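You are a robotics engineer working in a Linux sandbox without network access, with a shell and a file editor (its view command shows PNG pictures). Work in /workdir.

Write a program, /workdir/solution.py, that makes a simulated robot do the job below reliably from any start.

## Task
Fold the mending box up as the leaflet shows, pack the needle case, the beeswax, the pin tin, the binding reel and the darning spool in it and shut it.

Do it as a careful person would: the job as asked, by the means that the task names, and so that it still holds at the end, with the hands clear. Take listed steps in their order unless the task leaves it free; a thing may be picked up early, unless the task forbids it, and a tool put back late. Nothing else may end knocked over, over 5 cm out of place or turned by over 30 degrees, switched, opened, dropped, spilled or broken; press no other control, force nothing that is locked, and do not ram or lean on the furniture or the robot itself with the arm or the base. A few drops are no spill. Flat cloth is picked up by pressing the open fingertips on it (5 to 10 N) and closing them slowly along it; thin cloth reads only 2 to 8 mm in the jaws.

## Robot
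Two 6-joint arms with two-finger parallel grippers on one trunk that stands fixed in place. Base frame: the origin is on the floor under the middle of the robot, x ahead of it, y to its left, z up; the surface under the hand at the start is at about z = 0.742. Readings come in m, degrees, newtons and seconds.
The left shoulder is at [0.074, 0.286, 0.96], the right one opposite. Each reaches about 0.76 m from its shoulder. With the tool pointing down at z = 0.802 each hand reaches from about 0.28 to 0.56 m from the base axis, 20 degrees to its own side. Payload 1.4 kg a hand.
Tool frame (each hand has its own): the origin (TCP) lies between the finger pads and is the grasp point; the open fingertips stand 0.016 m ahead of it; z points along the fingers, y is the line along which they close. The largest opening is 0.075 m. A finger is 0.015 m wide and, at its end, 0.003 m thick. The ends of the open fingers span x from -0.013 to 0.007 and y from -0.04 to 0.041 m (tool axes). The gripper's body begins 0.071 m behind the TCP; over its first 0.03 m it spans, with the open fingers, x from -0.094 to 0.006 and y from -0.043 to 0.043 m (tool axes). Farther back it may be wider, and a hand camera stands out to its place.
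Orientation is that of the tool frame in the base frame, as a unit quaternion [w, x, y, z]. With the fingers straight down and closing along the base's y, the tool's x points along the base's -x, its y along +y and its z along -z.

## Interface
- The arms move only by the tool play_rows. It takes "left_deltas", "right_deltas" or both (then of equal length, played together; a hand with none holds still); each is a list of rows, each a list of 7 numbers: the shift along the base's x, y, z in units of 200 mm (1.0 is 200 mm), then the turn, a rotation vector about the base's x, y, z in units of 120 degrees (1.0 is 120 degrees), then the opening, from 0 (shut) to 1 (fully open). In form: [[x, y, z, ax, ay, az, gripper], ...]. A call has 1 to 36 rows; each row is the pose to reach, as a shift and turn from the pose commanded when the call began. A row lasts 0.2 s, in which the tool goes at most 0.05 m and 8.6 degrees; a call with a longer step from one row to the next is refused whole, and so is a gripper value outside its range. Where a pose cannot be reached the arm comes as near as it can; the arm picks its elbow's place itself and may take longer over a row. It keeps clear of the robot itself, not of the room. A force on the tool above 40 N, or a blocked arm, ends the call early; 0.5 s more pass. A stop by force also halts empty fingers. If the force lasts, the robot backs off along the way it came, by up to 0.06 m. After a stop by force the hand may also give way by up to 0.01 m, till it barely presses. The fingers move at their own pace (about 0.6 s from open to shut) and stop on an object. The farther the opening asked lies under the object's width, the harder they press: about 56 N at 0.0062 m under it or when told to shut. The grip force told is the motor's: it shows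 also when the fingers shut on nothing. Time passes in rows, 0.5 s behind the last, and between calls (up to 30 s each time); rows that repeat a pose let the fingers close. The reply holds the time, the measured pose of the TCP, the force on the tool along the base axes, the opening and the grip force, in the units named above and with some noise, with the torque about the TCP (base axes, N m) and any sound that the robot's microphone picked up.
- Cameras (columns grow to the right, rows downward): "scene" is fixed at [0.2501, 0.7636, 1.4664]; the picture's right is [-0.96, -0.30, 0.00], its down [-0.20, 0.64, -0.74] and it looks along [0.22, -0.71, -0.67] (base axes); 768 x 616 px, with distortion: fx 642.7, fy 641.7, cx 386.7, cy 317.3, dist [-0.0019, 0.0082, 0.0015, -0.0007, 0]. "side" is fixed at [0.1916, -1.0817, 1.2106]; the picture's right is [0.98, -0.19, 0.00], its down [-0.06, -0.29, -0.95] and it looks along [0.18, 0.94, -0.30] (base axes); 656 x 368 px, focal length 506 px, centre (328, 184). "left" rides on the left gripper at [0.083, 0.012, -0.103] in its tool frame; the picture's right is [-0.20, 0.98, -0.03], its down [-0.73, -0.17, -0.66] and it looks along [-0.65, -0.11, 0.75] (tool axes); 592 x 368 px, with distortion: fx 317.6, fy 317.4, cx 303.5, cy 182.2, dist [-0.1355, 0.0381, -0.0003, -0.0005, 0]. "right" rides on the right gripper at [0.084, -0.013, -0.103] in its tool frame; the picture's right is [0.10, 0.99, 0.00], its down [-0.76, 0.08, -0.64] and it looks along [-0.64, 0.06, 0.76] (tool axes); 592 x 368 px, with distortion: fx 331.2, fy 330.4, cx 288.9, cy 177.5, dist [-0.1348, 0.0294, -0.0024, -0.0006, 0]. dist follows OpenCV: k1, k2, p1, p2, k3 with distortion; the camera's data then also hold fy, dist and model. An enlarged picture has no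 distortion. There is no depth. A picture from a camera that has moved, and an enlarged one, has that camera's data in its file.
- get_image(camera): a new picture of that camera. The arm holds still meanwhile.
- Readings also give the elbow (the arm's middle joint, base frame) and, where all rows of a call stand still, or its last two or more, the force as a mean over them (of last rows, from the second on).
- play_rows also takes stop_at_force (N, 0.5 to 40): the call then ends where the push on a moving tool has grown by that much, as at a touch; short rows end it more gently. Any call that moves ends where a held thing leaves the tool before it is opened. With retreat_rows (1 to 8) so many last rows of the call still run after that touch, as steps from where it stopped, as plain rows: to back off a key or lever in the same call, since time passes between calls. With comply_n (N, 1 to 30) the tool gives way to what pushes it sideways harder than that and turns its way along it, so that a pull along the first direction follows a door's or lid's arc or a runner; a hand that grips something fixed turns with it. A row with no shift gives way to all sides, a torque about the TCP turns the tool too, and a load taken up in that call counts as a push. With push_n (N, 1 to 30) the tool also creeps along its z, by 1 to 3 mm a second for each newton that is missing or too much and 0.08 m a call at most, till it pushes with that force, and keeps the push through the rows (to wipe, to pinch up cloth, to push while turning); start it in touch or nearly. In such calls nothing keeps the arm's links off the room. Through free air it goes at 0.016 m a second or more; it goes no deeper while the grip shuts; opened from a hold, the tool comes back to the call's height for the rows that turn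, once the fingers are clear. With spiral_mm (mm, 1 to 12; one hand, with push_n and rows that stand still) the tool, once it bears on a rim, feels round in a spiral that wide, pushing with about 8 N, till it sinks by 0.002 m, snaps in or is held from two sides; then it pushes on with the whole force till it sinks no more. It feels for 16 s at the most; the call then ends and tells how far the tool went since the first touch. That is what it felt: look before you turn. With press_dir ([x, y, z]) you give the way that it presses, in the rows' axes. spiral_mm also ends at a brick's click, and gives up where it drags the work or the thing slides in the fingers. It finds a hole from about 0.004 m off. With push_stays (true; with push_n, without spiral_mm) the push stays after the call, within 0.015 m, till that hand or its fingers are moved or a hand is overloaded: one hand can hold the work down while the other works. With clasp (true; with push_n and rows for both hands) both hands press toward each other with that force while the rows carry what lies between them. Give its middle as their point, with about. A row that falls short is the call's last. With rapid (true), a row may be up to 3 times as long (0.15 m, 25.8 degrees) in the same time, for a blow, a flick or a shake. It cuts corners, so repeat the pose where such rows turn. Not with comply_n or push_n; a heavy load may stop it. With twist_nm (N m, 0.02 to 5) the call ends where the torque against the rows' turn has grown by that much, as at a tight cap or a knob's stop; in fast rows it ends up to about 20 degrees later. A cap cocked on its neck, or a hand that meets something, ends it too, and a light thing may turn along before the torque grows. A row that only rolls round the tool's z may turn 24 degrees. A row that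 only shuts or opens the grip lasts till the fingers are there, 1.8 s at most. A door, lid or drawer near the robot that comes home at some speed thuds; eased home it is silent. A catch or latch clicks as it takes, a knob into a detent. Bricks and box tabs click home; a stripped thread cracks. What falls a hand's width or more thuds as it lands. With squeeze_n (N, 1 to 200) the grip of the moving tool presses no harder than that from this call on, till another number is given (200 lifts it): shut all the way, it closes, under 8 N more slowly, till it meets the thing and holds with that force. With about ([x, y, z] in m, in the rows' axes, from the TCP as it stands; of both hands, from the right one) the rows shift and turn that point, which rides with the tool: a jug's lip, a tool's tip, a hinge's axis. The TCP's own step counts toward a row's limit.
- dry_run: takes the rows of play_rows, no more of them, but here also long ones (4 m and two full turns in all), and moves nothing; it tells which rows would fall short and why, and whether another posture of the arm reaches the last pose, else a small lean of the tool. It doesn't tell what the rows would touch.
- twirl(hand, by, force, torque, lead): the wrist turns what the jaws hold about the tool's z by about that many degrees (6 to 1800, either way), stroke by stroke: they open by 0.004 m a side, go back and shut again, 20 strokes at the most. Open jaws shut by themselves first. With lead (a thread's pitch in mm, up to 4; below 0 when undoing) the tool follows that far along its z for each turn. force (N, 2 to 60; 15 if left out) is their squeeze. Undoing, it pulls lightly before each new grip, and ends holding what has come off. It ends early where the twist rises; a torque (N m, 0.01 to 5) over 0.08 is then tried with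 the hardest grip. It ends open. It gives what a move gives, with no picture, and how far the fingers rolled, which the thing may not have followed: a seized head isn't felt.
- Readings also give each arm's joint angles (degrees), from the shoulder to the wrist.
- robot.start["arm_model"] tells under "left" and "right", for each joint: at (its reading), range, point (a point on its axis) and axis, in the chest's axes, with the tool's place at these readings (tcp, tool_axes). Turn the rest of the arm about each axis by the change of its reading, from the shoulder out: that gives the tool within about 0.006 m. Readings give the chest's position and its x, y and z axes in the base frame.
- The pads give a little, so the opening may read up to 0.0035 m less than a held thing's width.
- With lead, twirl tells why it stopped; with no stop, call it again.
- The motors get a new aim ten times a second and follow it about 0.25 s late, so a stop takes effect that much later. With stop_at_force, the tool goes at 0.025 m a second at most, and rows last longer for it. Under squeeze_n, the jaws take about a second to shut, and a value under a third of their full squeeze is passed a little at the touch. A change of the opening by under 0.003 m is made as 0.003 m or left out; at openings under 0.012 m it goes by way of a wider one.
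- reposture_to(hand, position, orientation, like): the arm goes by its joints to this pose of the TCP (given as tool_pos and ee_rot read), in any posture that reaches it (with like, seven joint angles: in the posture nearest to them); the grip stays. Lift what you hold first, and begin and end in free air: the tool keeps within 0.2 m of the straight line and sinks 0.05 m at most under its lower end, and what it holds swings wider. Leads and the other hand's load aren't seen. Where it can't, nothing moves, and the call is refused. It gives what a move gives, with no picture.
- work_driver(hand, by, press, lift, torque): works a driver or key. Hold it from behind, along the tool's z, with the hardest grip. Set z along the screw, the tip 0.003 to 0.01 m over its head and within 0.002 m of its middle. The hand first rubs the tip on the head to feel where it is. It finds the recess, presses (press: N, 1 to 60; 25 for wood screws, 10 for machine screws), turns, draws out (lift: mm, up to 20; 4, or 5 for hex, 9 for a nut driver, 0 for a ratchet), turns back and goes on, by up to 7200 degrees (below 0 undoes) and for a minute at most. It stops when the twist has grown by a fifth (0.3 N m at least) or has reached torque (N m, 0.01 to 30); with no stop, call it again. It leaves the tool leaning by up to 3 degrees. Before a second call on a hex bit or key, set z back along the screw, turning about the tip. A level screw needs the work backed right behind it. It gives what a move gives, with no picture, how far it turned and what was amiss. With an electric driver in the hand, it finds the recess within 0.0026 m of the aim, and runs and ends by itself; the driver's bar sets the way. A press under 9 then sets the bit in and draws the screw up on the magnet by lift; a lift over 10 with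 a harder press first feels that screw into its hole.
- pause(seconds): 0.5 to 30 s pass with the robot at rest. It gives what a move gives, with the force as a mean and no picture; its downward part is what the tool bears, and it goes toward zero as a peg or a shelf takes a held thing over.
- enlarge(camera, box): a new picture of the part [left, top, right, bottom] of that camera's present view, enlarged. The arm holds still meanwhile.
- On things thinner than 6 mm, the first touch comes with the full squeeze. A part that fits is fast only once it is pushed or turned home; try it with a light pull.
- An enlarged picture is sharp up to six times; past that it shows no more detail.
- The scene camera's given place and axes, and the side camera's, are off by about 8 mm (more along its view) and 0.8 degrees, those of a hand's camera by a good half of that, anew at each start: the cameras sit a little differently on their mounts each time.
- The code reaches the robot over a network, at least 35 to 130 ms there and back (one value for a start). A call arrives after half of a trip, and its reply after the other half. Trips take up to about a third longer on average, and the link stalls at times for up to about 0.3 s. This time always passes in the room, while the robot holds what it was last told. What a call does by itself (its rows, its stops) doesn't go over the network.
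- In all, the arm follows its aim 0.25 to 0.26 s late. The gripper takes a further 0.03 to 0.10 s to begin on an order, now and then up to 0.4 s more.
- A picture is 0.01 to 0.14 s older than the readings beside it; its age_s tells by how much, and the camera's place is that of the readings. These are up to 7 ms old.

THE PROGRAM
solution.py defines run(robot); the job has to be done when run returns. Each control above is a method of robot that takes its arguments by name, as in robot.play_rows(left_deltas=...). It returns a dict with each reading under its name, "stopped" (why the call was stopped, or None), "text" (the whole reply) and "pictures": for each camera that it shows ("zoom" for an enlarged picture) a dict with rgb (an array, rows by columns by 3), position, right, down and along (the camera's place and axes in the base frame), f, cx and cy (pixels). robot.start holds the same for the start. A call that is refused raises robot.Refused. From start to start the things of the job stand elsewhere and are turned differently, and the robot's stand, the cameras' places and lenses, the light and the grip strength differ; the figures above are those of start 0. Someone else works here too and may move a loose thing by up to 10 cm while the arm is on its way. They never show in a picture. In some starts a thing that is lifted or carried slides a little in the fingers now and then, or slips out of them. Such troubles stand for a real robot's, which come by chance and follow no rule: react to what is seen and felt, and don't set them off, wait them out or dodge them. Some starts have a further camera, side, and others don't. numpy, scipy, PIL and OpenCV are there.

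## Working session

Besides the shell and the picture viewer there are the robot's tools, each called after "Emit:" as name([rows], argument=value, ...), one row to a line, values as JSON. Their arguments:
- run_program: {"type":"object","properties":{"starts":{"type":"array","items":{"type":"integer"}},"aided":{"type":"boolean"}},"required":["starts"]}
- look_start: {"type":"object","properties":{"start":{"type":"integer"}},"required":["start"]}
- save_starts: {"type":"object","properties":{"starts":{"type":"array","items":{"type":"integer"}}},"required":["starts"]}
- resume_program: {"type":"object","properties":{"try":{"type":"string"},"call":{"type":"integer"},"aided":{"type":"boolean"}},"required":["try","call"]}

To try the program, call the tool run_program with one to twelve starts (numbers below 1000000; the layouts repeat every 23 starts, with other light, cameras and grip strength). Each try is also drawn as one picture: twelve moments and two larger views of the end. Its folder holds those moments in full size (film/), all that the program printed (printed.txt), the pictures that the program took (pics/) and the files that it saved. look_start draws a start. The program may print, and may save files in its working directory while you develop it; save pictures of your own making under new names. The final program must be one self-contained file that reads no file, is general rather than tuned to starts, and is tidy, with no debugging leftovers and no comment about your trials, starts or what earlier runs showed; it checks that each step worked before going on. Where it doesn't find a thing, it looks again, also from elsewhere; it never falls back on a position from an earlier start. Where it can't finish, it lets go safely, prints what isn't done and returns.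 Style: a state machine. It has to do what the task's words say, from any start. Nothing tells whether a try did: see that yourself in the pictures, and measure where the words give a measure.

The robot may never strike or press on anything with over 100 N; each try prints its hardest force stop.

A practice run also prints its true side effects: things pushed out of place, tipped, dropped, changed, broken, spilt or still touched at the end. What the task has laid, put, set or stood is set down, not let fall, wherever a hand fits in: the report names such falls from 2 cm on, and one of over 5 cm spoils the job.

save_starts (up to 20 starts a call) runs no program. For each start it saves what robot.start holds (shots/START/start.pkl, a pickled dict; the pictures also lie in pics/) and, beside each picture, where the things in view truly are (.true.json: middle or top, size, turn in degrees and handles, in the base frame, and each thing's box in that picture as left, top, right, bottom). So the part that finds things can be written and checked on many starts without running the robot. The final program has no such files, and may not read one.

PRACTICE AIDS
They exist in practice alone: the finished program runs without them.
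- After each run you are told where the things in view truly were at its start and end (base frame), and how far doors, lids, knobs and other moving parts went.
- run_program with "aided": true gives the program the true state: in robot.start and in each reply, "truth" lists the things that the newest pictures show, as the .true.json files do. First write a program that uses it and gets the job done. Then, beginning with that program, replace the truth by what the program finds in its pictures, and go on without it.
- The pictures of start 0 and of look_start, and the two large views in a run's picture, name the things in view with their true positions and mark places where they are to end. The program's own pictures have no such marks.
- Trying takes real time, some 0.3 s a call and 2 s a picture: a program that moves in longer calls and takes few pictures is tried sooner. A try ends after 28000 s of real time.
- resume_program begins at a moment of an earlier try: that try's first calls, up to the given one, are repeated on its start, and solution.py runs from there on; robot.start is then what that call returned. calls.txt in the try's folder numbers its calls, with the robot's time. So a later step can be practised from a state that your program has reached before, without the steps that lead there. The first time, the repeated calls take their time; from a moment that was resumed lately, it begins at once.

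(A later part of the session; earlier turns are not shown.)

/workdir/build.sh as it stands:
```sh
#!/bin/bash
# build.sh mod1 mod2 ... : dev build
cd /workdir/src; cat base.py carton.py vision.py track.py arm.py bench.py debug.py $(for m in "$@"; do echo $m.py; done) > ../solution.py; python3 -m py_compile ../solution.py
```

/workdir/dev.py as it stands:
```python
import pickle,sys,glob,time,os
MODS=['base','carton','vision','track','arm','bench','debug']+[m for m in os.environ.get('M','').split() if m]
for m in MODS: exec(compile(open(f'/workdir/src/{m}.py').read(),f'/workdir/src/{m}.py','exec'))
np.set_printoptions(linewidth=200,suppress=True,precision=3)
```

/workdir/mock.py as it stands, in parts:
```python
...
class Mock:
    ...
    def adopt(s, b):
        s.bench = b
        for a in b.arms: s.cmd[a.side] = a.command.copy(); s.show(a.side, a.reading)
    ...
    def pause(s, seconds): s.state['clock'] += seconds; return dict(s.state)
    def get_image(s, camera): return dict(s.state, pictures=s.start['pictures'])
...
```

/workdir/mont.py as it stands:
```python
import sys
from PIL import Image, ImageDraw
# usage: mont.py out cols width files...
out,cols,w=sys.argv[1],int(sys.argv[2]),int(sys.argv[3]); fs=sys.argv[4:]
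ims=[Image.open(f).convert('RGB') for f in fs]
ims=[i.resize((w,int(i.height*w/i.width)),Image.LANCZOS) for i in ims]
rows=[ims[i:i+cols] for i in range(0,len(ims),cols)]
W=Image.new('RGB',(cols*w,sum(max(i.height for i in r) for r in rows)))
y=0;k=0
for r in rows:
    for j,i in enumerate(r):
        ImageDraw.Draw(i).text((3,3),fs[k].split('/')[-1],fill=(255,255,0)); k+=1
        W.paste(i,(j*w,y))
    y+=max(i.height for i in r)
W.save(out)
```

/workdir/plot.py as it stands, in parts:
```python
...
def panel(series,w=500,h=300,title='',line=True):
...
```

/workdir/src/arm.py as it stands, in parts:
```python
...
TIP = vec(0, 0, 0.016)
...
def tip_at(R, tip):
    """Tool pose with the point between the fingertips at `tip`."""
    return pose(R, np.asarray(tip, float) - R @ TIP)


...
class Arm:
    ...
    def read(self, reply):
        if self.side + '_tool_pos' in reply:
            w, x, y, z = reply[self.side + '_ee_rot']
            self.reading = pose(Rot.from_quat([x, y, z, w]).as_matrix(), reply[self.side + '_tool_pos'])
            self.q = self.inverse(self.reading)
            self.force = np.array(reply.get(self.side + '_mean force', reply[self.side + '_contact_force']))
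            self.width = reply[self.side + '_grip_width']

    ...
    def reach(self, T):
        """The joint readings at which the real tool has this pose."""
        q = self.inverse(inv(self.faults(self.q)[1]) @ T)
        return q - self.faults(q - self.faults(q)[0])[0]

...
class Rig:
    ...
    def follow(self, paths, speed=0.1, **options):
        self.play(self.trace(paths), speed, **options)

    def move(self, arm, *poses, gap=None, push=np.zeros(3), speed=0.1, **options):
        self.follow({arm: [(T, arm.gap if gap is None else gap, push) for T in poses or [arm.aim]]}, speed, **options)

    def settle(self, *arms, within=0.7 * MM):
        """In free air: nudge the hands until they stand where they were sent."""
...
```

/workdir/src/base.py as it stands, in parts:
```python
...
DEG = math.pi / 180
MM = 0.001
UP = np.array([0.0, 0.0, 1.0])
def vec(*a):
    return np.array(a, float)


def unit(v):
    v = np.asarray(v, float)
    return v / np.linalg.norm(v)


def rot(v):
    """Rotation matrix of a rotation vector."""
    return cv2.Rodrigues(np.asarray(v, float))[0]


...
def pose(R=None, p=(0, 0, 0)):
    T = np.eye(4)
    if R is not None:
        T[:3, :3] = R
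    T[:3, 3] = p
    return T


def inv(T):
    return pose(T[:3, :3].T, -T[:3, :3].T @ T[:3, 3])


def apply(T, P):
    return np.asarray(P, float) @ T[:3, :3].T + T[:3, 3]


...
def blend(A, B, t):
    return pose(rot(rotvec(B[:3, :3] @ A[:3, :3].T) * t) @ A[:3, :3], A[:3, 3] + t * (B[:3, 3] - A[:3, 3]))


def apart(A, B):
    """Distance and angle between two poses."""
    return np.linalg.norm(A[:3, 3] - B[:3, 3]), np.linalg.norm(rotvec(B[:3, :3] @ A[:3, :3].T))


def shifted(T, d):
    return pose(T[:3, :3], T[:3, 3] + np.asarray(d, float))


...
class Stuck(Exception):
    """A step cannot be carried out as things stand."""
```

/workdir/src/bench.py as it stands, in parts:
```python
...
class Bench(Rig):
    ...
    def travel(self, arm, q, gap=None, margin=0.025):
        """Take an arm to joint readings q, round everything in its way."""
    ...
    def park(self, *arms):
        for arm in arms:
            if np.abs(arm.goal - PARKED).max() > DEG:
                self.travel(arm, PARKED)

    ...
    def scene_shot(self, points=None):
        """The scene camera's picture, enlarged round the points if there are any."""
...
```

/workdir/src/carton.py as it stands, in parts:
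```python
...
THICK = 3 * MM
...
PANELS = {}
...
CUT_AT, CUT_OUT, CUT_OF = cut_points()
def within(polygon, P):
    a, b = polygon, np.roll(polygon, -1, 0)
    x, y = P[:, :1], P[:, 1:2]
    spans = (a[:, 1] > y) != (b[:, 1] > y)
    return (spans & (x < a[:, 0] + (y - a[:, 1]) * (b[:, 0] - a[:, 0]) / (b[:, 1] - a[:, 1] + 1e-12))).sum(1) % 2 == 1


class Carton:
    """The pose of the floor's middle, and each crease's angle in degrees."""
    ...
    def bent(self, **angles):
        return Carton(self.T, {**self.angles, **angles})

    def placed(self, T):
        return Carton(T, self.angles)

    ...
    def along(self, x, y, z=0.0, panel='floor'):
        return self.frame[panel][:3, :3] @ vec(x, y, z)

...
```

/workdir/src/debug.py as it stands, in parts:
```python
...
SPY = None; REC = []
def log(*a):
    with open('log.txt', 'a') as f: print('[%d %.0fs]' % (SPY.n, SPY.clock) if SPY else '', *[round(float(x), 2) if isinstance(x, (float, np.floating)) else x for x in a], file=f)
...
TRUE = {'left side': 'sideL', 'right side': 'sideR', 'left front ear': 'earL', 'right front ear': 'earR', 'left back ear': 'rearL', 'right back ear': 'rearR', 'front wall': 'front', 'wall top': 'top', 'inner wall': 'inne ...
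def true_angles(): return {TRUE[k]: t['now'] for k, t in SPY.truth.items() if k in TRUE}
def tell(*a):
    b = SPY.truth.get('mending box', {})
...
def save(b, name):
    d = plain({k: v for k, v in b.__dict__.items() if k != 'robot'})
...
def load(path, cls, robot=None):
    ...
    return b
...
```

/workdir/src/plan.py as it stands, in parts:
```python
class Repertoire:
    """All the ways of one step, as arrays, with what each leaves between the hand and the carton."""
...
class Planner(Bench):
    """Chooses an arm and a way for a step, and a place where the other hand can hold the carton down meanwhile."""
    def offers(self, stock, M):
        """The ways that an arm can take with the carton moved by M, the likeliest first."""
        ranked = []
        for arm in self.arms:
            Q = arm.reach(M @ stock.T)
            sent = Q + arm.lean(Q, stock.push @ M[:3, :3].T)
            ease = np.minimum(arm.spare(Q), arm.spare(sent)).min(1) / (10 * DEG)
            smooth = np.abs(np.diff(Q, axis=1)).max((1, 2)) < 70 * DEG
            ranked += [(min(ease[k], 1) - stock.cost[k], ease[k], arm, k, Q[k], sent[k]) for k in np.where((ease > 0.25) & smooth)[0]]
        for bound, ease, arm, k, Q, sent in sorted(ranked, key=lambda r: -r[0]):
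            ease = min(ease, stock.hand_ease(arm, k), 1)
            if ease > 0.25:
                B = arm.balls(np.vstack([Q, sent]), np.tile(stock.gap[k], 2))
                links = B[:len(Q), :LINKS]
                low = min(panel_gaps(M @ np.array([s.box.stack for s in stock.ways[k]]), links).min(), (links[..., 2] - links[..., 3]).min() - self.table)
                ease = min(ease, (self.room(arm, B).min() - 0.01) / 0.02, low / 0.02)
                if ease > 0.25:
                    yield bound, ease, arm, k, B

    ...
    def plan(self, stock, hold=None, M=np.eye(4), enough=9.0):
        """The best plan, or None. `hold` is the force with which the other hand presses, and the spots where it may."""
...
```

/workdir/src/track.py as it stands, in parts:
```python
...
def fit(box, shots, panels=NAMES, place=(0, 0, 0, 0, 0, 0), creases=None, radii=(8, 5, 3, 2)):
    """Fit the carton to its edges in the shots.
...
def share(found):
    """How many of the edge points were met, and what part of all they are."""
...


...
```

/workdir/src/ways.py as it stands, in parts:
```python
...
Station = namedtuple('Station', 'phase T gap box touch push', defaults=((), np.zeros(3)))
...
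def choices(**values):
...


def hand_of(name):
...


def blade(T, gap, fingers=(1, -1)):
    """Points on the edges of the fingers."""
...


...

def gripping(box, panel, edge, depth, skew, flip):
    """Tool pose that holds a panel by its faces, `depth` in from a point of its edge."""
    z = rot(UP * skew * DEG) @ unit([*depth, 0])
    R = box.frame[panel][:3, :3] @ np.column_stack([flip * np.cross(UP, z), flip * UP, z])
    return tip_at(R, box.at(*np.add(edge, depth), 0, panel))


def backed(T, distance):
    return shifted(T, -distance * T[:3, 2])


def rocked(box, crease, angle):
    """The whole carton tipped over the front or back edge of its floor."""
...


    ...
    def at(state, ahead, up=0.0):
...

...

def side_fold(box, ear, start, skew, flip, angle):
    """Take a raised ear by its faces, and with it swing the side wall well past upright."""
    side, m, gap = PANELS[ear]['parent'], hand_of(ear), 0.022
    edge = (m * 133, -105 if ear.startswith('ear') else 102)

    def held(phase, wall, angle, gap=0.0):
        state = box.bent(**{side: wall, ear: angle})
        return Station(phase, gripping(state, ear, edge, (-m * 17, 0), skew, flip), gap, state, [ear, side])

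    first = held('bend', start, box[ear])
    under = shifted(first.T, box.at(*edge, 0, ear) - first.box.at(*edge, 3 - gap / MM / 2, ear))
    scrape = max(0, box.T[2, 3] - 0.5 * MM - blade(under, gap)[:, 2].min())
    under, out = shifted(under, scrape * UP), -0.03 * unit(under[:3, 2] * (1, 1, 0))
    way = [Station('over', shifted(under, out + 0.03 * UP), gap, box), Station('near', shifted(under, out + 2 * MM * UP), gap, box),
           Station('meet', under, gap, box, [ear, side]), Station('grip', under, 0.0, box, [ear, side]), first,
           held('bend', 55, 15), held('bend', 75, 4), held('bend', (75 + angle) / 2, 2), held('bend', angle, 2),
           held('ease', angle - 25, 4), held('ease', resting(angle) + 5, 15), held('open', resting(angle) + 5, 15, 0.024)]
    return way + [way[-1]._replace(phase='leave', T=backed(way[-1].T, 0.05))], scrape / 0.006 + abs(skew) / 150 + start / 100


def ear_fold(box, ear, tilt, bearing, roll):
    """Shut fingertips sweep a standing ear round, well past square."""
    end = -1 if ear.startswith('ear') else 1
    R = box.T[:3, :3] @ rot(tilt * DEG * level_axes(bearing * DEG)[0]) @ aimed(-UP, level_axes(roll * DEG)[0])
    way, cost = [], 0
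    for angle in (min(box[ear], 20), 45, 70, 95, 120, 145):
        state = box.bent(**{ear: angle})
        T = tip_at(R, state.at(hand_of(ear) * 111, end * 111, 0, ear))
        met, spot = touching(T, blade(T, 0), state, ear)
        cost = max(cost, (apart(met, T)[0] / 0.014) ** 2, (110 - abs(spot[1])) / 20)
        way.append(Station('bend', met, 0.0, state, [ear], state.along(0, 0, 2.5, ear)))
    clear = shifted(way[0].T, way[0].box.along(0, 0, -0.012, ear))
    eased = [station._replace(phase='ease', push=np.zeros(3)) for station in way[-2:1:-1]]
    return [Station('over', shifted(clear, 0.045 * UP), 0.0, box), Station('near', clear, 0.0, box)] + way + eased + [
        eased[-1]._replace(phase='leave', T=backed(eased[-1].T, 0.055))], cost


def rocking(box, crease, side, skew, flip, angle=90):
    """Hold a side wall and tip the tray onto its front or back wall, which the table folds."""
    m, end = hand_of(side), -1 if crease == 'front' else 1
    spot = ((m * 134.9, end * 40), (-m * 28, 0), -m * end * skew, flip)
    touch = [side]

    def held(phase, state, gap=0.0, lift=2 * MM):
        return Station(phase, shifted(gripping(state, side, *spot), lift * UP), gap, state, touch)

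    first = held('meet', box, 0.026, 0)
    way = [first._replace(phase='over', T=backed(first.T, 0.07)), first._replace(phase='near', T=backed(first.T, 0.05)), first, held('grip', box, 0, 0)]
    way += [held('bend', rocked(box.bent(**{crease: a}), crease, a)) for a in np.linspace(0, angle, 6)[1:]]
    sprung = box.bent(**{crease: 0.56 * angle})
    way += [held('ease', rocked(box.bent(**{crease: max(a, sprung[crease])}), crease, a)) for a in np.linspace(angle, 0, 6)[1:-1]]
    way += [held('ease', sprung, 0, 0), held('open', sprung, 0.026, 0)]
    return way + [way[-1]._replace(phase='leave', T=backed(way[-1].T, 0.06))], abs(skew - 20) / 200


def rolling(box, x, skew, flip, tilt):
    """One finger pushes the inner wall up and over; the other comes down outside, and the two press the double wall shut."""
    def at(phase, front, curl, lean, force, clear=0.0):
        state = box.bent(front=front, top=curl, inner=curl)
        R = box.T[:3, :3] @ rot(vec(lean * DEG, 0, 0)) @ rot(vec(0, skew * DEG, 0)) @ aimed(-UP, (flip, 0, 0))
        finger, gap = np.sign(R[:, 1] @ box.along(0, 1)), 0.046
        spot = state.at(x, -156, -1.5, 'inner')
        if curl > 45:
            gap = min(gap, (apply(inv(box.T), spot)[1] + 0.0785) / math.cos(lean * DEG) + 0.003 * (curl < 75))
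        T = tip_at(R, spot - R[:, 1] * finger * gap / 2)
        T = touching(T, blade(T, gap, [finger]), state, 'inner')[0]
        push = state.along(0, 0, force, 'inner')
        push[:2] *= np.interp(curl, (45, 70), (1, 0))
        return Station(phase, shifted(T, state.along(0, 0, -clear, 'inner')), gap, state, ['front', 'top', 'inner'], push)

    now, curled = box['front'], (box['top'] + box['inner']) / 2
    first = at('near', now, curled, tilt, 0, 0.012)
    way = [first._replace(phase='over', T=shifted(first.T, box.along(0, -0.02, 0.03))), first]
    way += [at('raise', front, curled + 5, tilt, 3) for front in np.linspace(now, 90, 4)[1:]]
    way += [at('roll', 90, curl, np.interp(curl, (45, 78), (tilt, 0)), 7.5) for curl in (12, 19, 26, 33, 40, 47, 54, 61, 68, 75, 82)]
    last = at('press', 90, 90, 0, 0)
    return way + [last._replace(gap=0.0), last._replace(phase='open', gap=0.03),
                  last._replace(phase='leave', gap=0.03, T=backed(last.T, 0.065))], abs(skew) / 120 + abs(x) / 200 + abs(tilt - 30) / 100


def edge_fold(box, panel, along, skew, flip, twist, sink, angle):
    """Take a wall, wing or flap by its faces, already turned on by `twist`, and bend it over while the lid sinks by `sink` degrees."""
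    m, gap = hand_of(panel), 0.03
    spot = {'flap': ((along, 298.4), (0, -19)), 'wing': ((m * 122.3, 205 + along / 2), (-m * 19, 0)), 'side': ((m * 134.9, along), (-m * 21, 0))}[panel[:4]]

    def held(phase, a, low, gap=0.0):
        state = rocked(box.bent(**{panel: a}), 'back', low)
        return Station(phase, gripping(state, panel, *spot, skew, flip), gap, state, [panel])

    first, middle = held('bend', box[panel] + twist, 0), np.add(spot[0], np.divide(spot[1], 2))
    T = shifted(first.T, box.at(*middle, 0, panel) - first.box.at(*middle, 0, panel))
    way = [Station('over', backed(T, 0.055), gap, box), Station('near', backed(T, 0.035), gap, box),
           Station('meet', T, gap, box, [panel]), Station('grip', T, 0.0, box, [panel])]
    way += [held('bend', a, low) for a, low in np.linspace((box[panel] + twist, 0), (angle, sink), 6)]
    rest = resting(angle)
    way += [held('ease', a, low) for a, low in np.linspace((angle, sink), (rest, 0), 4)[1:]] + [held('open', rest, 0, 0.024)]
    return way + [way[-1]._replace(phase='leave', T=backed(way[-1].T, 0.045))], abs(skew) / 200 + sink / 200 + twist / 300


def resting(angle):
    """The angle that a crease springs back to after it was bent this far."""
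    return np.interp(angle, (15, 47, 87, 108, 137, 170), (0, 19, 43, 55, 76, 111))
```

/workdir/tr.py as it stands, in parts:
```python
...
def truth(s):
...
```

```bash
cd /workdir && python3 - <<'E'
s=open('src/ways.py').read()
a=s.index("def side_fold"); b=s.index("def ear_fold")
s=s[:a]+'''def straddling(box, panel, T, spot, gap, run):
    """Stations that bring the open fingers round a panel and shut them, and by how much they rub it on the way."""
    T = tip_at(T[:3, :3], box.at(*spot, 0, panel))
    normal = box.along(0, 0, 1, panel)
    inward = unit(T[:3, 2] - normal * (normal @ T[:3, 2]))
    T = shifted(T, 0.009 * (T[:3, 2] - inward))
    T = shifted(T, UP * max(0, box.T[2, 3] - 0.5 * MM - blade(T, gap)[:, 2].min()))
    rub = 0
    for finger in (1, -1):
        local = apply(inv(box.frame[panel]), blade(T, gap, [finger]))
        rub = (THICK / 2 - local[within(PANELS[panel]['outline'], local), 2] * np.sign(finger * T[:3, 1] @ normal)).max(initial=rub)
    near = shifted(T, 2 * MM * UP - run * inward)
    return [Station('over', backed(near, 0.025), gap, box), Station('near', near, gap, box),
            Station('meet', T, gap, box, [panel]), Station('grip', T, 0.0, box, [panel])], rub


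def releasing(station, run):
    return [station._replace(phase='open', gap=0.024), station._replace(phase='leave', gap=0.024, T=backed(station.T, run))]


def side_fold(box, ear, twist, skew, flip, angle):
    """Take a raised ear by its faces, and with it swing the side wall up to this angle."""
    side, m = PANELS[ear]['parent'], hand_of(ear)
    end = -1 if ear.startswith('ear') else 1
    spot = (m * 115, end * 104 - 2)

    def held(phase, wall, bend):
        state = box.bent(**{side: wall, ear: bend})
        return Station(phase, gripping(state, ear, spot, (-m, 0), m * end * skew, flip), 0.0, state, [ear, side])

    start, rest = box[side] + twist, resting(angle) + 5
    way, rub = straddling(box, ear, held('bend', start, box[ear]).T, spot, 0.026, 0.03)
    way += [held('bend', wall, np.interp(wall, (start, max(70, start + 15)), (box[ear], 2))) for wall in np.linspace(start, angle, 6)]
    way += [held('ease', (angle + rest) / 2, 3), held('ease', rest, 15)]
    return way + releasing(way[-1], 0.05), rub / 0.005 + abs(skew - 10) / 200 + twist / 300


'''+s[b:]
a=s.index("def gripping"); b=s.index("def backed")
s=s[:a]+'''def gripping(box, panel, spot, inward, skew, flip):
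    """Tool pose that holds a panel by its faces, with the fingertips at this spot."""
    z = rot(UP * skew * DEG) @ vec(*inward, 0)
    return tip_at(box.frame[panel][:3, :3] @ np.column_stack([flip * np.cross(UP, z), flip * UP, z]), box.at(*spot, 0, panel))


'''+s[b:]
a=s.index("def rocking"); b=s.index("def rolling")
s=s[:a]+'''def rocking(box, crease, side, skew, flip, angle):
    """Hold a side wall and tip the tray onto its front or back wall, which the table folds."""
    m, end = hand_of(side), -1 if crease == 'front' else 1
    spot = (m * 109, end * 40)

    def held(phase, tilt, bend):
        state = rocked(box.bent(**{crease: max(tilt, bend)}), crease, tilt)
        return Station(phase, shifted(gripping(state, side, spot, (-m, 0), -m * end * skew, flip), UP * MM * min(tilt, 2)), 0.0, state, [side])

    way = straddling(box, side, held('meet', 0, 0).T, spot, 0.026, 0.048)[0]
    way += [held('bend', tilt, box[crease]) for tilt in np.linspace(0, angle, 6)[1:]]
    way += [held('ease', tilt, resting(angle) + 5) for tilt in np.linspace(angle, 0, 6)[1:]]
    return way + releasing(way[-1], 0.06), abs(skew - 20) / 200


def carrying(box, panel, along, twist, skew, flip, route):
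    """Take the carton by a panel that stands up, and slide it through the poses of the route."""
    m = hand_of(panel)
    spot, inward = {'ear': ((m * 112, -108), (0, 1)), 'rea': ((m * 112, 102), (0, -1)), 'sid': ((m * 111, along), (-m, 0)),
                    'fro': ((along, -97), (0, 1))}[panel[:3]]
    held = box.bent(**{panel: box[panel] + twist})
    T = gripping(held, panel, spot, inward, skew, flip)
    way, touch = straddling(box, panel, T, spot, 0.032, 0.042)[0], [panel]
    if panel == 'front':
        middle, touch = box.along(0, 0.0033), ['front', 'top', 'inner', 'earL', 'earR']
        way, T = [s._replace(T=shifted(s.T, middle), touch=touch) for s in way], shifted(T, middle)
    way += [Station('carry', place @ inv(box.T) @ T, 0.0, held.placed(place), touch) for place in [box.T] + route]
    return way + releasing(way[-1], 0.05), abs(skew) / 150 + twist / 150


'''+s[b:]
a=s.index("def edge_fold"); b=s.index("def resting")
s=s[:a]+'''def edge_fold(box, panel, along, skew, flip, twist, sink, angle):
    """Take a wing or the flap by its faces and bend it to this angle, while the lid sinks by `sink` degrees."""
    m = hand_of(panel)
    spot, inward = ((along, 279.5), (0, -1)) if panel == 'flap' else ((m * 103, 205 + along / 2), (-m, 0))

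    def held(phase, bend, low):
        state = rocked(box.bent(**{panel: bend}), 'back', low)
        return Station(phase, gripping(state, panel, spot, inward, skew, flip), 0.0, state, [panel])

    way = straddling(box, panel, held('bend', box[panel] + twist, 0).T, spot, 0.034, 0.035)[0]
    way += [held('bend', *both) for both in np.linspace((box[panel] + twist, 0), (angle, sink), 6)]
    way += [held('ease', *both) for both in np.linspace((angle, sink), (resting(angle) + 5, 0), 4)[1:]]
    return way + releasing(way[-1], 0.045), abs(skew) / 250 + sink / 250 + twist / 300


'''+s[b:]
open('src/ways.py','w').write(s)
E
cat > src/steps0.py <<'E'


FLIPS = (1, -1)
FLOOR = list(itertools.product((-60, 0, 60), (-45, 0, 45)))
POSTURES = [dict(tilt=tilt, bearing=bearing, roll=roll) for tilt, step in ((0, 360), (20, 60), (40, 45)) for bearing in range(0, 360, step) for roll in range(0, 360, 45)]
Step = namedtuple('Step', 'script options hold', defaults=(None,))
def s_lift(*ears): return Step(ear_lift, choices(ear=ears, flip=FLIPS, follow=[0.35]), (20, FLOOR))
def s_side(ear, a): return Step(side_fold, choices(ear=[ear], twist=(0, 12, 24, 36), skew=range(-20, 71, 15), flip=FLIPS, angle=[a]))
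def s_ear(ear): return Step(ear_fold, [dict(ear=ear, **p) for p in POSTURES], (12, FLOOR))
def s_rock(c, a): return Step(rocking, choices(crease=[c], side=('sideL', 'sideR'), skew=(0, 10, 20, 30, 38, 46), flip=FLIPS, angle=[a]))
def s_roll(): return Step(rolling, choices(x=(-30, 0, 30), skew=(-40, -20, 0, 20, 40), flip=FLIPS, tilt=(20, 30, 40)), (25, list(itertools.product((-50, -25, 0, 25, 50), (10, 35)))))
def s_edge(p, a): return Step(edge_fold, choices(panel=[p], along=(-40, 40), skew=range(-60, 61, 15), flip=FLIPS, twist=(0, 18, 35), sink=(0, 20, 40) if p == 'flap' else (0, 25), angle=[a]))
def s_carry(panels, route, twists=(0,)): return Step(carrying, choices(panel=panels, along=(-40, 0, 40), twist=twists, skew=(-30, 0, 30), flip=FLIPS, route=[route]))
E
cat > feas.py <<'E'
import os; os.environ['M']='ways plan steps0'
from dev import *
st=pickle.load(open('shots/0/start.pkl','rb'))
class R: start=st
b=Planner(R)
A1=dict(sideL=80,sideR=80); A2=dict(A1,earL=80,earR=80,rearL=80,rearR=80); A3=dict(A2,front=30)
A4=dict(sideL=90,sideR=90,earL=90,earR=90,rearL=82,rearR=82,front=90,top=90,inner=90); A5=dict(A4,back=52)
def fmap(tag,step,angles,places=[(.32,.3),(.42,.3),(.34,.15),(.42,.15)]):
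    t=time.time(); stock=Repertoire(Carton(pose(p=(0,0,.7435)),angles),step.script,step.options); t1=time.time()-t; out=[]
    for x,y in places:
        s=''
        for yaw in range(-180,180,15):
            p=b.plan(stock,step.hold,pose(rot(UP*yaw*DEG),(x,y,0)))
            s+=('.' if yaw%90 else ':') if p is None else (p.arm.side[0].upper() if p.merit>0.3 else p.arm.side[0])
        out.append(s)
    print('%-14s'%tag,'  '.join(out),len(stock.ways),'%.1f %.1f'%(t1,time.time()-t))
E
python3 - <<'E'
from feas import *
for e in ('earL','rearL','earR','rearR'):
    fmap(e+' 75',s_side(e,75),{e:32}); fmap(e+' 2nd',s_side(e,132),{e:18,'side'+e[-1]:38})
fmap('back90',s_rock('back',90),A4)
E
```

```text
earL 75        :...L.:.....:.RRR.:.....  :...LLL.....RLLLL.:.....  :.LLLL:.....:.RRRRR.....  :..LLLL.....rRRRRR:..... 52 0.1 1.3
earL 2nd       LLLLLLl.....lLLLLLLLLLLL  :.LLLLLLLLLRlLLLLLLL....  LLLLLLL.....RRLLLLL....L  LLLLLLLLLRRRRLLLLL:..... 56 0.1 1.4
rearL 75       :.....:.LLL.:.....:.RRR.  :.....:.LLLL:....RRLRR..  :.....LLLLL.:.....:RRRRR  :.....:LLLLL:....rRRRRR. 50 0.1 1.2
rearL 2nd      LLLLLLLLLLL.:.....lllLRL  :....LLLLLLLlLLLLLLLLLR.  R.LLLLLLLLlLl...llllrRRR  :...LLLLL...LLLLLLLLRRRR 56 0.1 1.2
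earR 75        :.....:.RRR.:.....:.LLL.  :....RRLRR..:.....:.LLLL  :.....:RRRRR:.....LLLLL.  :.....RRRRR.:.....:LLLLL 52 0.1 1.2
earR 2nd       :.....LLLLRLLLLLLLLLLLL.  lLLLLLLLLLR.:....LLLLLLL  l...ll:.lRRRR.LLLLLLLLlL  LLLLLLLLRRRR:...LLLLL... 56 0.1 1.3
rearR 75       :.RRR.:.....:...L.:.....  LLLLL.:.....:...LLL.....  :.RRRRR.....:.LLLL:.....  rRRRRR:.....:..LLLL..... 50 0.1 1.1
rearR 2nd      lLLLLLLLLLLLLLLLlll.....  lLLLLLLL....:.LLLLLLLLLR  RRLLLLL....LLLLLLLl.....  RLLLLL:.....LLLLLLLLLRRR 56 0.1 1.3
back90         lLl...:....Ll.....:.....  Ll....:....lL.....:.....  :.....:...L.:.....:...lL  :.....:...L.:.....:....L 24 0.1 0.4
```

```bash
cd /workdir && cat > src/x.py <<'E'


class Lab(Planner):
    def look(self, tag=''):
        if isinstance(self.robot.r, globals().get('Mock', ())): return
        shot = self.scene_shot(self.box.carry(CUT_OF, CUT_AT))
        tell(tag)
        def tp(t): t = t['mending box']; return pose(rot(UP * t['yaw'] * DEG), t['centre'])
        T = self.box0.T @ inv(tp(self.truth0)) @ tp(SPY.truth) if 'mending box' in SPY.truth else self.box.T.copy()
        T[2, 3] = self.box0.T[2, 3]
        box = Carton(T, {**self.box.angles, **true_angles()})
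        self.box, _, found = fit(box, [shot], place=(0, 0, 0.02, 0.003, 0.003, 0), radii=(5, 3, 2))
        log('  fit', share(found), local(self, T[:3, 3]))

    def glance(self, arm, tag):
        if isinstance(self.robot.r, globals().get('Mock', ())): return
        self.robot.get_image(camera=arm.side); t = true_angles()
        log(' ', tag, 'err', (arm.tip - apply(arm.aim, TIP)) @ self.box.T[:3, :3] / MM, 'push', arm.push @ self.box.T[:3, :3], 'w', arm.width / MM,
            ' '.join('%s=%g' % kv for kv in sorted(t.items()) if abs(kv[1] - self.box[kv[0]]) > 3), SPY.truth.get('mending box', {}).get('tilt'))

    def unpin(self, arm):
        if arm.push.any():
            self.move(arm); self.move(arm, shifted(arm.aim, 0.04 * UP))

    def begin(self, step):
        plan = self.plan(Repertoire(self.box, step.script, step.options), step.hold)
        if plan is None: raise Stuck('no plan for ' + step.script.__name__)
        arm, other = plan.arm, self.other(plan.arm)
        log('==', step.script.__name__, arm.side, {k: v for k, v in plan.option.items() if k != 'route'}, plan.merit, None if plan.pin is None else local(self, apply(plan.pin, TIP)))
        for a in self.arms: self.unpin(a); a.bias = np.zeros(3)
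        way = step.script(self.box, **plan.option)[0]
        if step.hold:
            self.park(arm)
            self.travel(other, other.reach(shifted(plan.pin, 0.04 * UP)), 0.0)
            self.move(other, shifted(plan.pin, 0.004 * UP), speed=0.05); self.move(other, push=-step.hold[0] * UP)
        else:
            self.park(other)
        self.travel(arm, arm.reach(way[0].T), way[0].gap)
        self.look()
        return arm, step.script(self.box, **plan.option)[0]

    def go(self, arm, way, *phases, speed=0.06):
        self.follow({arm: [(s.T, s.gap, s.push) for s in way if s.phase in phases]}, speed)

    def simple(self, step, hold=0):
        arm, way = self.begin(step)
        for phase in dict.fromkeys(s.phase for s in way[1:]):
            self.go(arm, way, phase, speed=0.03 if phase in ('meet', 'grip') else 0.06)
            if phase == 'near': self.settle(arm)
            if phase in ('meet', 'grip', 'bend', 'lift'): self.glance(arm, phase)
            if phase == 'bend' and hold: self.robot.pause(seconds=hold)
        self.box = way[-1].box
        self.look('done')
        return arm

    def carry(self, panels, x, y, yaw, twists=(0,)):
        T = pose(rot(UP * yaw * DEG), (x, y, self.box.T[2, 3]))
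        self.simple(s_carry(panels, [blend(self.box.T, T, t) for t in (.25, .5, .75, 1)], twists))

    def roll(self):
        arm, way = self.begin(s_roll())
        self.go(arm, way, 'near'); self.settle(arm); extra = 0
        for s in way[2:]:
            n = s.box.along(0, 0, 1, 'inner'); size = np.linalg.norm(s.push)
            push = s.push * (1 + extra / 7.5) if s.phase == 'roll' else s.push
            self.follow({arm: [(shifted(s.T, 0.4 * MM * push), s.gap, push)]}, 0.04)
            if s.phase == 'roll' and s.box['top'] < 60: extra = np.clip(extra + 200 * (apply(arm.aim, TIP) - arm.tip) @ n, -4, 5)
            self.glance(arm, '%s %d %d' % (s.phase, s.box['front'], s.box['top']))
        self.box = way[-1].box
        self.look('done')
E
cat > src/e.py <<'E'

CK = '024_start18/ck_cal'
def job(b):
    for e in ('rearL', 'earR'):
        b.simple(s_lift(e))
        b.simple(s_side(e, 75))
        b.simple(s_side(e, 132), 15)
        save(b, e)
    for e in ('earL', 'earR', 'rearL', 'rearR'): b.simple(s_ear(e))
    save(b, 'ears')
    b.simple(s_rock('front', 65)); save(b, 'front')
    b.roll(); save(b, 'roll')
E
cat > src/r.py <<'E'

def run(robot):
    b = load('/workdir/runs/%s.pkl' % CK, Lab, robot)
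    try: job(b)
    except Exception:
        import traceback; log(traceback.format_exc()[-600:])
E
cat > dry.py <<'E'
import os; os.environ['M']='ways plan steps0 x e r'
from dev import *
import dev
exec(open('mock.py').read(),dev.__dict__)
os.chdir('/tmp'); os.system('rm -f log.txt')
n=int(CK.split('start')[1].split('/')[0]); m=dev.Mock(pickle.load(open('/workdir/shots/%d/start.pkl'%(n%23),'rb')))
b=load('/workdir/runs/%s.pkl'%CK,Lab,m); m.adopt(b); print('resume at',dev.SPY.n); t=time.time()
try: job(b)
finally: os.system('cut -c1-200 log.txt|grep -v SAVED'); print(time.time()-t)
E
cat > mk.sh <<'E'
#!/bin/bash
cd /workdir; ./build.sh ways plan steps0 x e r && python3 dry.py 2>&1 | tail -${1:-30}
E
chmod +x mk.sh; ./mk.sh
```

```text
[55 0s] == ear_lift left {'ear': 'rearL', 'flip': -1, 'follow': 0.35} 0.85 [  0.    -45.      2.642]
[63 18s] == side_fold left {'ear': 'rearL', 'twist': 24, 'skew': 10, 'flip': -1, 'angle': 75} 0.92 None
[74 43s] == side_fold left {'ear': 'rearL', 'twist': 0, 'skew': -20, 'flip': -1, 'angle': 132} 0.85 None
[83 73s] == ear_lift left {'ear': 'earR', 'flip': -1, 'follow': 0.35} 0.35 [-60.    -45.      5.801]
[92 94s] == side_fold right {'ear': 'earR', 'twist': 36, 'skew': 25, 'flip': 1, 'angle': 75} 0.8 None
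[103 117s] == side_fold right {'ear': 'earR', 'twist': 0, 'skew': 25, 'flip': 1, 'angle': 132} 0.93 None
resume at 55
3.6388094425201416
Traceback (most recent call last):
  File "/workdir/dry.py", line 8, in <module>
    try: job(b)
         ~~~^^^
  File "/workdir/src/e.py", line 9, in job
    for e in ('earL', 'earR', 'rearL', 'rearR'): b.simple(s_ear(e))
                                                 ~~~~~~~~^^^^^^^^^^
  File "/workdir/src/x.py", line 46, in simple
    arm, way = self.begin(step)
               ~~~~~~~~~~^^^^^^
  File "/workdir/src/x.py", line 27, in begin
    if plan is None: raise Stuck('no plan for ' + step.script.__name__)
                     ^^^^^^^^^^^^^^^^^^^^^^^^^^^^^^^^^^^^^^^^^^^^^^^^^^
dev.Stuck: no plan for ear_fold
```

```bash
cd /workdir && python3 - <<'E'
s=open('src/ways.py').read()
s=s.replace("def ear_fold(box, ear, tilt, bearing, roll):","def ear_fold(box, ear, tilt, bearing, roll, follow):").replace("T = tip_at(R, state.at(hand_of(ear) * 111, end * 111, 0, ear))","T = tip_at(R @ rot(-UP * hand_of(ear) * end * follow * angle * DEG), state.at(hand_of(ear) * 111, end * 113, 0, ear))")
open('src/ways.py','w').write(s)
s=open('src/steps0.py').read()
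s=s.replace("[dict(ear=ear, **p) for p in POSTURES]","[dict(ear=ear, follow=f, **p) for p in POSTURES for f in (0, 0.7)]")
open('src/steps0.py','w').write(s)
E
sed -i "s/^    for e in ('earL', 'earR', 'rearL'/    b.carry(['sideL', 'sideR'], 0.41, 0.17, -45)\n&/" src/e.py; ./mk.sh 12; python3 -c "
from feas import *
for e in ('earL','earR','rearL','rearR'): fmap(e,s_ear(e),A1)"
```

```text
    try: job(b)
         ~~~^^^
  File "/workdir/src/e.py", line 10, in job
    for e in ('earL', 'earR', 'rearL', 'rearR'): b.simple(s_ear(e))
                                                 ~~~~~~~~^^^^^^^^^^
  File "/workdir/src/x.py", line 46, in simple
    arm, way = self.begin(step)
               ~~~~~~~~~~^^^^^^
  File "/workdir/src/x.py", line 27, in begin
    if plan is None: raise Stuck('no plan for ' + step.script.__name__)
                     ^^^^^^^^^^^^^^^^^^^^^^^^^^^^^^^^^^^^^^^^^^^^^^^^^^
dev.Stuck: no plan for ear_fold
earL           LLLLll:.....RRRRRllllllL  llll.lllllrRRrrR.llll...  LLLLll:....rRRRRRRrlllLL  LLLLLllllrRRRRRRRr:....l 39 0.8 11.5
earR           L.....:rrRRRrlllllLLLLLL  LLll..rrRRRll....lllLLLL  L.....:rrRRRRRllllLLLLLL  LLllrRrrRRRRR...lllLLLLL 39 0.6 9.9
rearL          rlllllLLLLLLL.....:rrRRR  l....lllLLLLLLll..rrRRRl  RRllLLLLLLLLL.....rrrRRR  R...lLLLLLLLLLlrrRrrRRRR 46 0.6 10.9
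rearR          RRRRR.:llllLLLLLll:.....  RR.R.llll...llll.lllllrR  RRRRRRRllLLLLLLLll:....r  RRRRRR:....lLLLLLllllrRR 46 0.6 10.2
```

```bash
cd /workdir && python3 - <<'E'
s=open('src/x.py').read()
s=s.replace("""        plan = self.plan(Repertoire(self.box, step.script, step.options), step.hold)
""","""        stock = Repertoire(self.box, step.script, step.options); plan = self.plan(stock, step.hold)
        if (plan is None or plan.merit < 0) and step.script is not carrying:
            C = [(x, y, w, pose(rot(UP * w * DEG), (x, y, self.box.T[2, 3]))) for x in (.36, .40, .44) for y in (.15, .2, .25) for w in range(-110, 21, 10)]
            for x, y, w, T in sorted(C, key=lambda c: np.dot(apart(c[3], self.box.T), (1, .15))):
                if all((p := self.plan(stock, step.hold, T @ pose(rot(UP * d * DEG)) @ inv(self.box.T), 0.2)) and p.merit > 0.2 for d in (0, 6, -6)):
                    log('relocate', x, y, w); self.carry(['front'] * (self.box['inner'] > 80) or [p for p in ('sideL', 'sideR') if self.box[p] > 60], x, y, w)
                    plan = self.plan(Repertoire(self.box, step.script, step.options), step.hold); break
""")
open('src/x.py','w').write(s)
E
sed -i "/b.carry/d" src/e.py; ./mk.sh 16
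```

```text
[55 0s] == ear_lift left {'ear': 'rearL', 'flip': -1, 'follow': 0.35} 0.85 [  0.    -45.      2.642]
[63 18s] == side_fold left {'ear': 'rearL', 'twist': 24, 'skew': 10, 'flip': -1, 'angle': 75} 0.92 None
[74 43s] == side_fold left {'ear': 'rearL', 'twist': 0, 'skew': -20, 'flip': -1, 'angle': 132} 0.85 None
[83 73s] == ear_lift left {'ear': 'earR', 'flip': -1, 'follow': 0.35} 0.35 [-60.    -45.      5.801]
[92 94s] == side_fold right {'ear': 'earR', 'twist': 36, 'skew': 25, 'flip': 1, 'angle': 75} 0.8 None
[103 117s] == side_fold right {'ear': 'earR', 'twist': 0, 'skew': 25, 'flip': 1, 'angle': 132} 0.93 None
[112 145s] relocate 0.4 0.2 -20
[112 145s] == carrying left {'panel': 'sideL', 'along': -40, 'twist': 0, 'skew': 0, 'flip': -1} 1.0 None
[120 160s] == ear_fold right {'ear': 'earL', 'follow': 0, 'tilt': 40, 'bearing': 0, 'roll': 270} 0.32 [60.   0.   1.2]
[128 177s] == ear_fold right {'ear': 'earR', 'follow': 0, 'tilt': 40, 'bearing': 0, 'roll': 225} 0.56 [-60.    0.    1.2]
[139 200s] == ear_fold left {'ear': 'rearL', 'follow': 0, 'tilt': 40, 'bearing': 225, 'roll': 225} 0.71 [  0.    -45.      3.224]
[150 220s] == ear_fold left {'ear': 'rearR', 'follow': 0, 'tilt': 0, 'bearing': 0, 'roll': 270} 0.06 [-60.      0.      4.409]
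[161 240s] == rocking left {'crease': 'front', 'side': 'sideL', 'skew': 20, 'flip': 1, 'angle': 65} 1.0 None
[172 268s] == rolling right {'x': 0, 'skew': -40, 'flip': -1, 'tilt': 30} 0.26 [ 0.    35.     4.793]
resume at 55
13.290568351745605
```

Emit:
resume_program(try="024_start18", call=55, aided=true)

```text
start 18: the program ran to its end; ended at 139 s after 34 calls; force stops 0; side effects: none; picture: runs/025_start18/film.png
truly, at the start (base frame, m): mending box middle [0.409, 0.192, 0.742], turned -49.0 degrees; needle case middle [0.517, -0.211, 0.759], turned -22.0 degrees; mending box inside top [0.41, 0.193, 0.743], turned -49.0 degrees; beeswax middle [0.515, -0.129, 0.759], turned 44.0 degrees; pin tin middle [0.575, -0.125, 0.76], turned -82.0 degrees; binding reel middle [0.665, -0.204, 0.76], turned 62.0 degrees; darning spool middle [0.608, -0.204, 0.763], turned -128.0 degrees; mending box wall top middle [0.316, 0.111, 0.742], turned to -0.0 degrees (shut 90.0, open 0.0); mending box inner wall middle [0.298, 0.095, 0.742], turned to 0.0 degrees (shut 90.0, open 0.0); mending box front wall middle [0.335, 0.127, 0.742], turned to -0.0 degrees (shut 90.0, open 0.0); mending box right front ear middle [0.408, 0.041, 0.742], turned to -0.0 degrees (shut 90.0, open 0.0); mending box left front ear middle [0.259, 0.211, 0.742], turned to -0.0 degrees (shut 90.0, open 0.0); mending box right side middle [0.483, 0.106, 0.742], turned to 0.0 degrees (shut 90.0, open 0.0); mending box left side middle [0.335, 0.277, 0.742], turned to 0.0 degrees (shut 90.0, open 0.0); mending box back wall middle [0.483, 0.256, 0.742], turned to -0.0 degrees (shut 90.0, open 0.0); mending box right back ear middle [0.557, 0.171, 0.742], turned to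 0.0 degrees (shut 90.0, open 0.0)
truly, at the end (base frame, m): mending box middle [0.436, 0.188, 0.742], turned -38.0 degrees; needle case middle [0.517, -0.211, 0.759], turned -22.0 degrees; mending box inside top [0.437, 0.19, 0.744], turned -38.0 degrees; beeswax middle [0.515, -0.129, 0.759], turned 44.0 degrees; pin tin middle [0.575, -0.125, 0.76], turned -82.0 degrees; binding reel middle [0.665, -0.204, 0.76], turned 62.0 degrees; darning spool middle [0.608, -0.204, 0.763], turned -128.0 degrees; mending box left back ear middle [0.413, 0.328, 0.761], turned to 21.8 degrees (shut 90.0, open 0.0); mending box left lid wing middle [0.475, 0.405, 0.742], turned to 0.0 degrees (shut 90.0, open 0.0); mending box left side middle [0.35, 0.256, 0.754], turned to 34.0 degrees (shut 90.0, open 0.0); mending box back wall middle [0.497, 0.266, 0.742], turned to -0.0 degrees (shut 90.0, open 0.0); mending box lid middle [0.554, 0.339, 0.742], turned to 0.0 degrees (shut 90.0, open 0.0); mending box lid flap middle [0.609, 0.409, 0.742], turned to -0.0 degrees (shut 90.0, open 0.0); mending box left front ear middle [0.288, 0.177, 0.754], turned to -0.0 degrees (shut 90.0, open 0.0); mending box right lid wing middle [0.637, 0.277, 0.742], turned to 0.3 degrees (shut 90.0, open 0.0); mending box right back ear middle [0.585, 0.196, 0.743], turned to 1.4 degrees (shut 90.0, open 0.0)
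truly, parts that move: mending box wall top turns from 90 (shut) to 0 (open) degrees: -0 at the start, -0 to -0 on the way, -0 at the end; mending box inner wall turns from 90 (shut) to 0 (open) degrees: 0 at the start, 0 to 0 on the way, -0 at the end; mending box front wall turns from 90 (shut) to 0 (open) degrees: -0 at the start, -0 to -0 on the way, 0 at the end; mending box right front ear turns from 90 (shut) to 0 (open) degrees: -0 at the start, -0 to -0 on the way, 0 at the end; mending box left front ear turns from 90 (shut) to 0 (open) degrees: -0 at the start, -0 to -0 on the way, -0 at the end; mending box right side turns from 90 (shut) to 0 (open) degrees: 0 at the start, 0 to 0 on the way, 0 at the end; mending box left side turns from 90 (shut) to 0 (open) degrees: 0 at the start, 0 to 71.4 on the way, 34 at the end; mending box back wall turns from 90 (shut) to 0 (open) degrees: -0 at the start, -0.8 to 0.1 on the way, -0 at the end
```

```bash
cd /workdir && cat > last.sh <<'E'
#!/bin/bash
# last.sh [n pics] [cols] [width]: log of newest run and montage of its last pictures
d=runs/$(ls runs | tail -1); echo $d; grep -v '  fit\|\] *| TRUE' $d/log.txt | sed -E 's/([0-9]\.[0-9])[0-9]+ /\1 /g; s/ +/ /g; s/ [a-zA-Z]+=-?[012](\.[0-9])?( |$)/ /g; s/ [a-zA-Z]+=-?[012](\.[0-9])?( |$)/ /g' | cut -c1-220 | tail -${N:-70}; tail -5 $d/printed.txt
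[ -n "$1" ] && python3 mont.py pics/m.png ${2:-3} ${3:-480} $(ls $d/pics/*.png | tail -$1)
E
./last.sh
```

```text
runs/025_start18
[55 0s] == ear_lift left {'ear': 'rearL', 'flip': -1, 'follow': 0.35} 0.8 [ 0. -45. 2.64]
[67 107s] meet err [1.4 2.8 0.3 ] push [ 0. -3.5 -4. ] w 30.0 0
[69 109s] lift err [ 0.6 1.2 -0.68] push [-0. -1.3 -3.25] w 30.0 rearL=64.5 0
[71 110s] done | TRUE [0.409, 0.192, 0.742] -49.0 0 rearL=29.2
[71 110s] == side_fold left {'ear': 'rearL', 'twist': 24, 'skew': 10, 'flip': -1, 'angle': 75} 0.9 None
[81 129s] meet err [-0.9 1.5 0.75] push [0. 0. 0.] w 25.8 0
[83 131s] grip err [ 3.0 -0.6 8.97] push [0. 0. 0.] w 2.3 sideL=16.7 0
[85 134s] bend err [ 2.5 -8.0 6.81] push [0. 0. 0.] w 2.3 rearL=18.4 sideL=71.4 1
[89 139s] done | TRUE [0.436, 0.188, 0.742] -38.0 0 rearL=21.8 sideL=34 
[89 139s] relocate 0.4 0.2 -40
[89 139s] stock = Repertoire(self.box, step.script, step.options); plan = self.plan(stock, step.hold)
 ~~~~~~~~~^^^^^^^^^^^^^^^^^^
 File "solution.py", line 1181, in plan
 for bound, ease, arm, k, B in self.offers(stock, M):
 ~~~~~~~~~~~^^^^^^^^^^
 File "solution.py", line 1144, in offers
 Q = arm.reach(M @ stock.T)
 ~~^~~~~~~~~
ValueError: matmul: Input operand 1 has a mismatch in its core dimension 0, with gufunc signature (n?,k),(k,m?)->(n?,m?) (size 0 is different from 4)
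```

```bash
cd /workdir && python3 - <<'E'
s=open('src/ways.py').read()
s=s.replace("""    way += [held('bend', wall, np.interp(wall, (start, max(70, start + 15)), (box[ear], 2))) for wall in np.linspace(start, angle, 6)]
    way += [held('ease', (angle + rest) / 2, 3), held('ease', rest, 15)]
""","""    way += [held('bend', wall, np.interp(wall, (85, 115), (box[ear], 2))) for wall in np.linspace(start, angle, 7)]
    way += [held('ease', wall, np.interp(wall, (80, 110), (box[ear] * (1 if angle < 90 else 0.65), 2))) for wall in np.linspace(angle, rest, 4)[1:]]
""")
open('src/ways.py','w').write(s)
s=open('src/plan.py').read()
s=s.replace("        for arm in self.arms:\n            Q = arm.reach(M","        for arm in self.arms if stock.ways else ():\n            Q = arm.reach(M")
open('src/plan.py','w').write(s)
s=open('src/x.py').read()
s=s.replace("if self.box[p] > 60], x, y, w)","if self.box[p] > 25], x, y, w, (0, 20, 35))")
open('src/x.py','w').write(s)
E
./mk.sh 16; python3 - <<'E'
from feas import *
for e in ('earL','rearL','earR','rearR'):
    fmap(e+' 75',s_side(e,75),{e:29}); fmap(e+' 2nd',s_side(e,132),{e:28,'side'+e[-1]:35}); fmap(e+' all',s_side(e,132),{e:29})
E
```

```text
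[55 0s] == ear_lift left {'ear': 'rearL', 'flip': -1, 'follow': 0.35} 0.85 [  0.    -45.      2.642]
[63 18s] == side_fold left {'ear': 'rearL', 'twist': 24, 'skew': 10, 'flip': -1, 'angle': 75} 0.92 None
[74 42s] == side_fold left {'ear': 'rearL', 'twist': 0, 'skew': -20, 'flip': -1, 'angle': 132} 0.85 None
[83 73s] == ear_lift left {'ear': 'earR', 'flip': -1, 'follow': 0.35} 0.35 [-60.    -45.      5.801]
[92 94s] == side_fold right {'ear': 'earR', 'twist': 36, 'skew': 25, 'flip': 1, 'angle': 75} 0.8 None
[103 117s] == side_fold right {'ear': 'earR', 'twist': 0, 'skew': 25, 'flip': 1, 'angle': 132} 0.93 None
[112 145s] relocate 0.4 0.2 -20
[112 145s] == carrying left {'panel': 'sideL', 'along': -40, 'twist': 0, 'skew': 0, 'flip': -1} 1.0 None
[120 160s] == ear_fold right {'ear': 'earL', 'follow': 0, 'tilt': 40, 'bearing': 0, 'roll': 270} 0.32 [60.   0.   1.2]
[128 177s] == ear_fold right {'ear': 'earR', 'follow': 0, 'tilt': 40, 'bearing': 0, 'roll': 225} 0.56 [-60.    0.    1.2]
[139 200s] == ear_fold left {'ear': 'rearL', 'follow': 0.7, 'tilt': 40, 'bearing': 225, 'roll': 315} 0.74 [  0.    -45.      3.224]
[150 222s] == ear_fold left {'ear': 'rearR', 'follow': 0, 'tilt': 0, 'bearing': 0, 'roll': 270} 0.06 [-60.      0.      4.409]
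[161 243s] == rocking left {'crease': 'front', 'side': 'sideL', 'skew': 20, 'flip': 1, 'angle': 65} 1.0 None
[172 271s] == rolling right {'x': 0, 'skew': -40, 'flip': -1, 'tilt': 30} 0.26 [ 0.    35.     4.793]
resume at 55
12.432581663131714
earL 75        :.lL..:.....:.RLLL:.....  :..LLLL.....RLLLLL:.....  :LLLL.:.....:rRRRRR.....  :.LLLLL.....RRRRRR:..... 51 0.1 1.6
earL 2nd       LLlL.Ll.....LlLLLLLLLL..  :LLLLLLLLLLRlLLLLLL.....  LLLLLLL.....RRLLLLl....L  LLLLLLLLRRRRRLLLL.:..... 56 0.1 1.5
earL all       :.....:.....:...LL:.....  :....LL.....:..LLL:.....  :.....:.....:.....:.....  :..LLLL.....:..L..:..... 51 0.1 0.8
rearL 75       :.....:.LLL.:.....rRRRRR  :.....:.LLLL:....LLRRRR.  R.....LLLLL.:.....rRRRRR  :.....:LLLLL:....rRRRRRR 50 0.1 1.3
rearL 2nd      L..LLLLLLLL.:....lLL.LRL  :....lLLLLLLllLLLLLLLLLL  RR.LLLLLLLlL:...L.l.rRRR  :....LLLL...LLLLLLLLRRRR 56 0.1 1.2
rearL all      :.....:.LL..:.....:...r.  :.....:.L...:....LLL.R..  :.....LLL...:.....:.rRRR  :.....:.....:.....:RRRR. 50 0.1 0.7
earR 75        :.....rRRRRR:.....:.LLL.  :....rLRRRR.:.....:.LLLL  :.....rRRRRRR.....LLLLLl  l....rRRRRRR:.....:LLLLL 51 0.1 1.3
earR 2nd       :.....lL.LRLL..LLLLLLLL.  llLLLLLLLLRL:.....LLLLLL  :...L.:..RRRRR.LLLLLLLlL  LLLLLLLLRRRRr....LLLL... 56 0.1 1.2
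earR all       :.....:...R.:.....:.LL..  :....lLL.R..:.....:.l...  :.....:..RRR:.....LLL...  :.....:rRRR.:.....:..... 51 0.1 0.8
rearR 75       :.RLLL:.....:..L..:.....  RLLLLL:.....:..LLLL.....  :rRRRRR.....:LLLLl:.....  RRRRRR:.....:.LLLLL..... 50 0.1 1.4
rearR 2nd      L.LLLLLLLL..LLLLlLL.....  lLLLLLLl....:LLLLLLLLLLR  RRLLLLl....LLLLLLLL.....  RLLLL.:.....LLLLLLLLLRRR 56 0.1 1.4
rearR all      :...LL:.....:.....:.....  :..LLL:.....:....LL.....  :.....:.....:..ll.:.....  :..L..:.....:..LLLL..... 50 0.1 0.8
```

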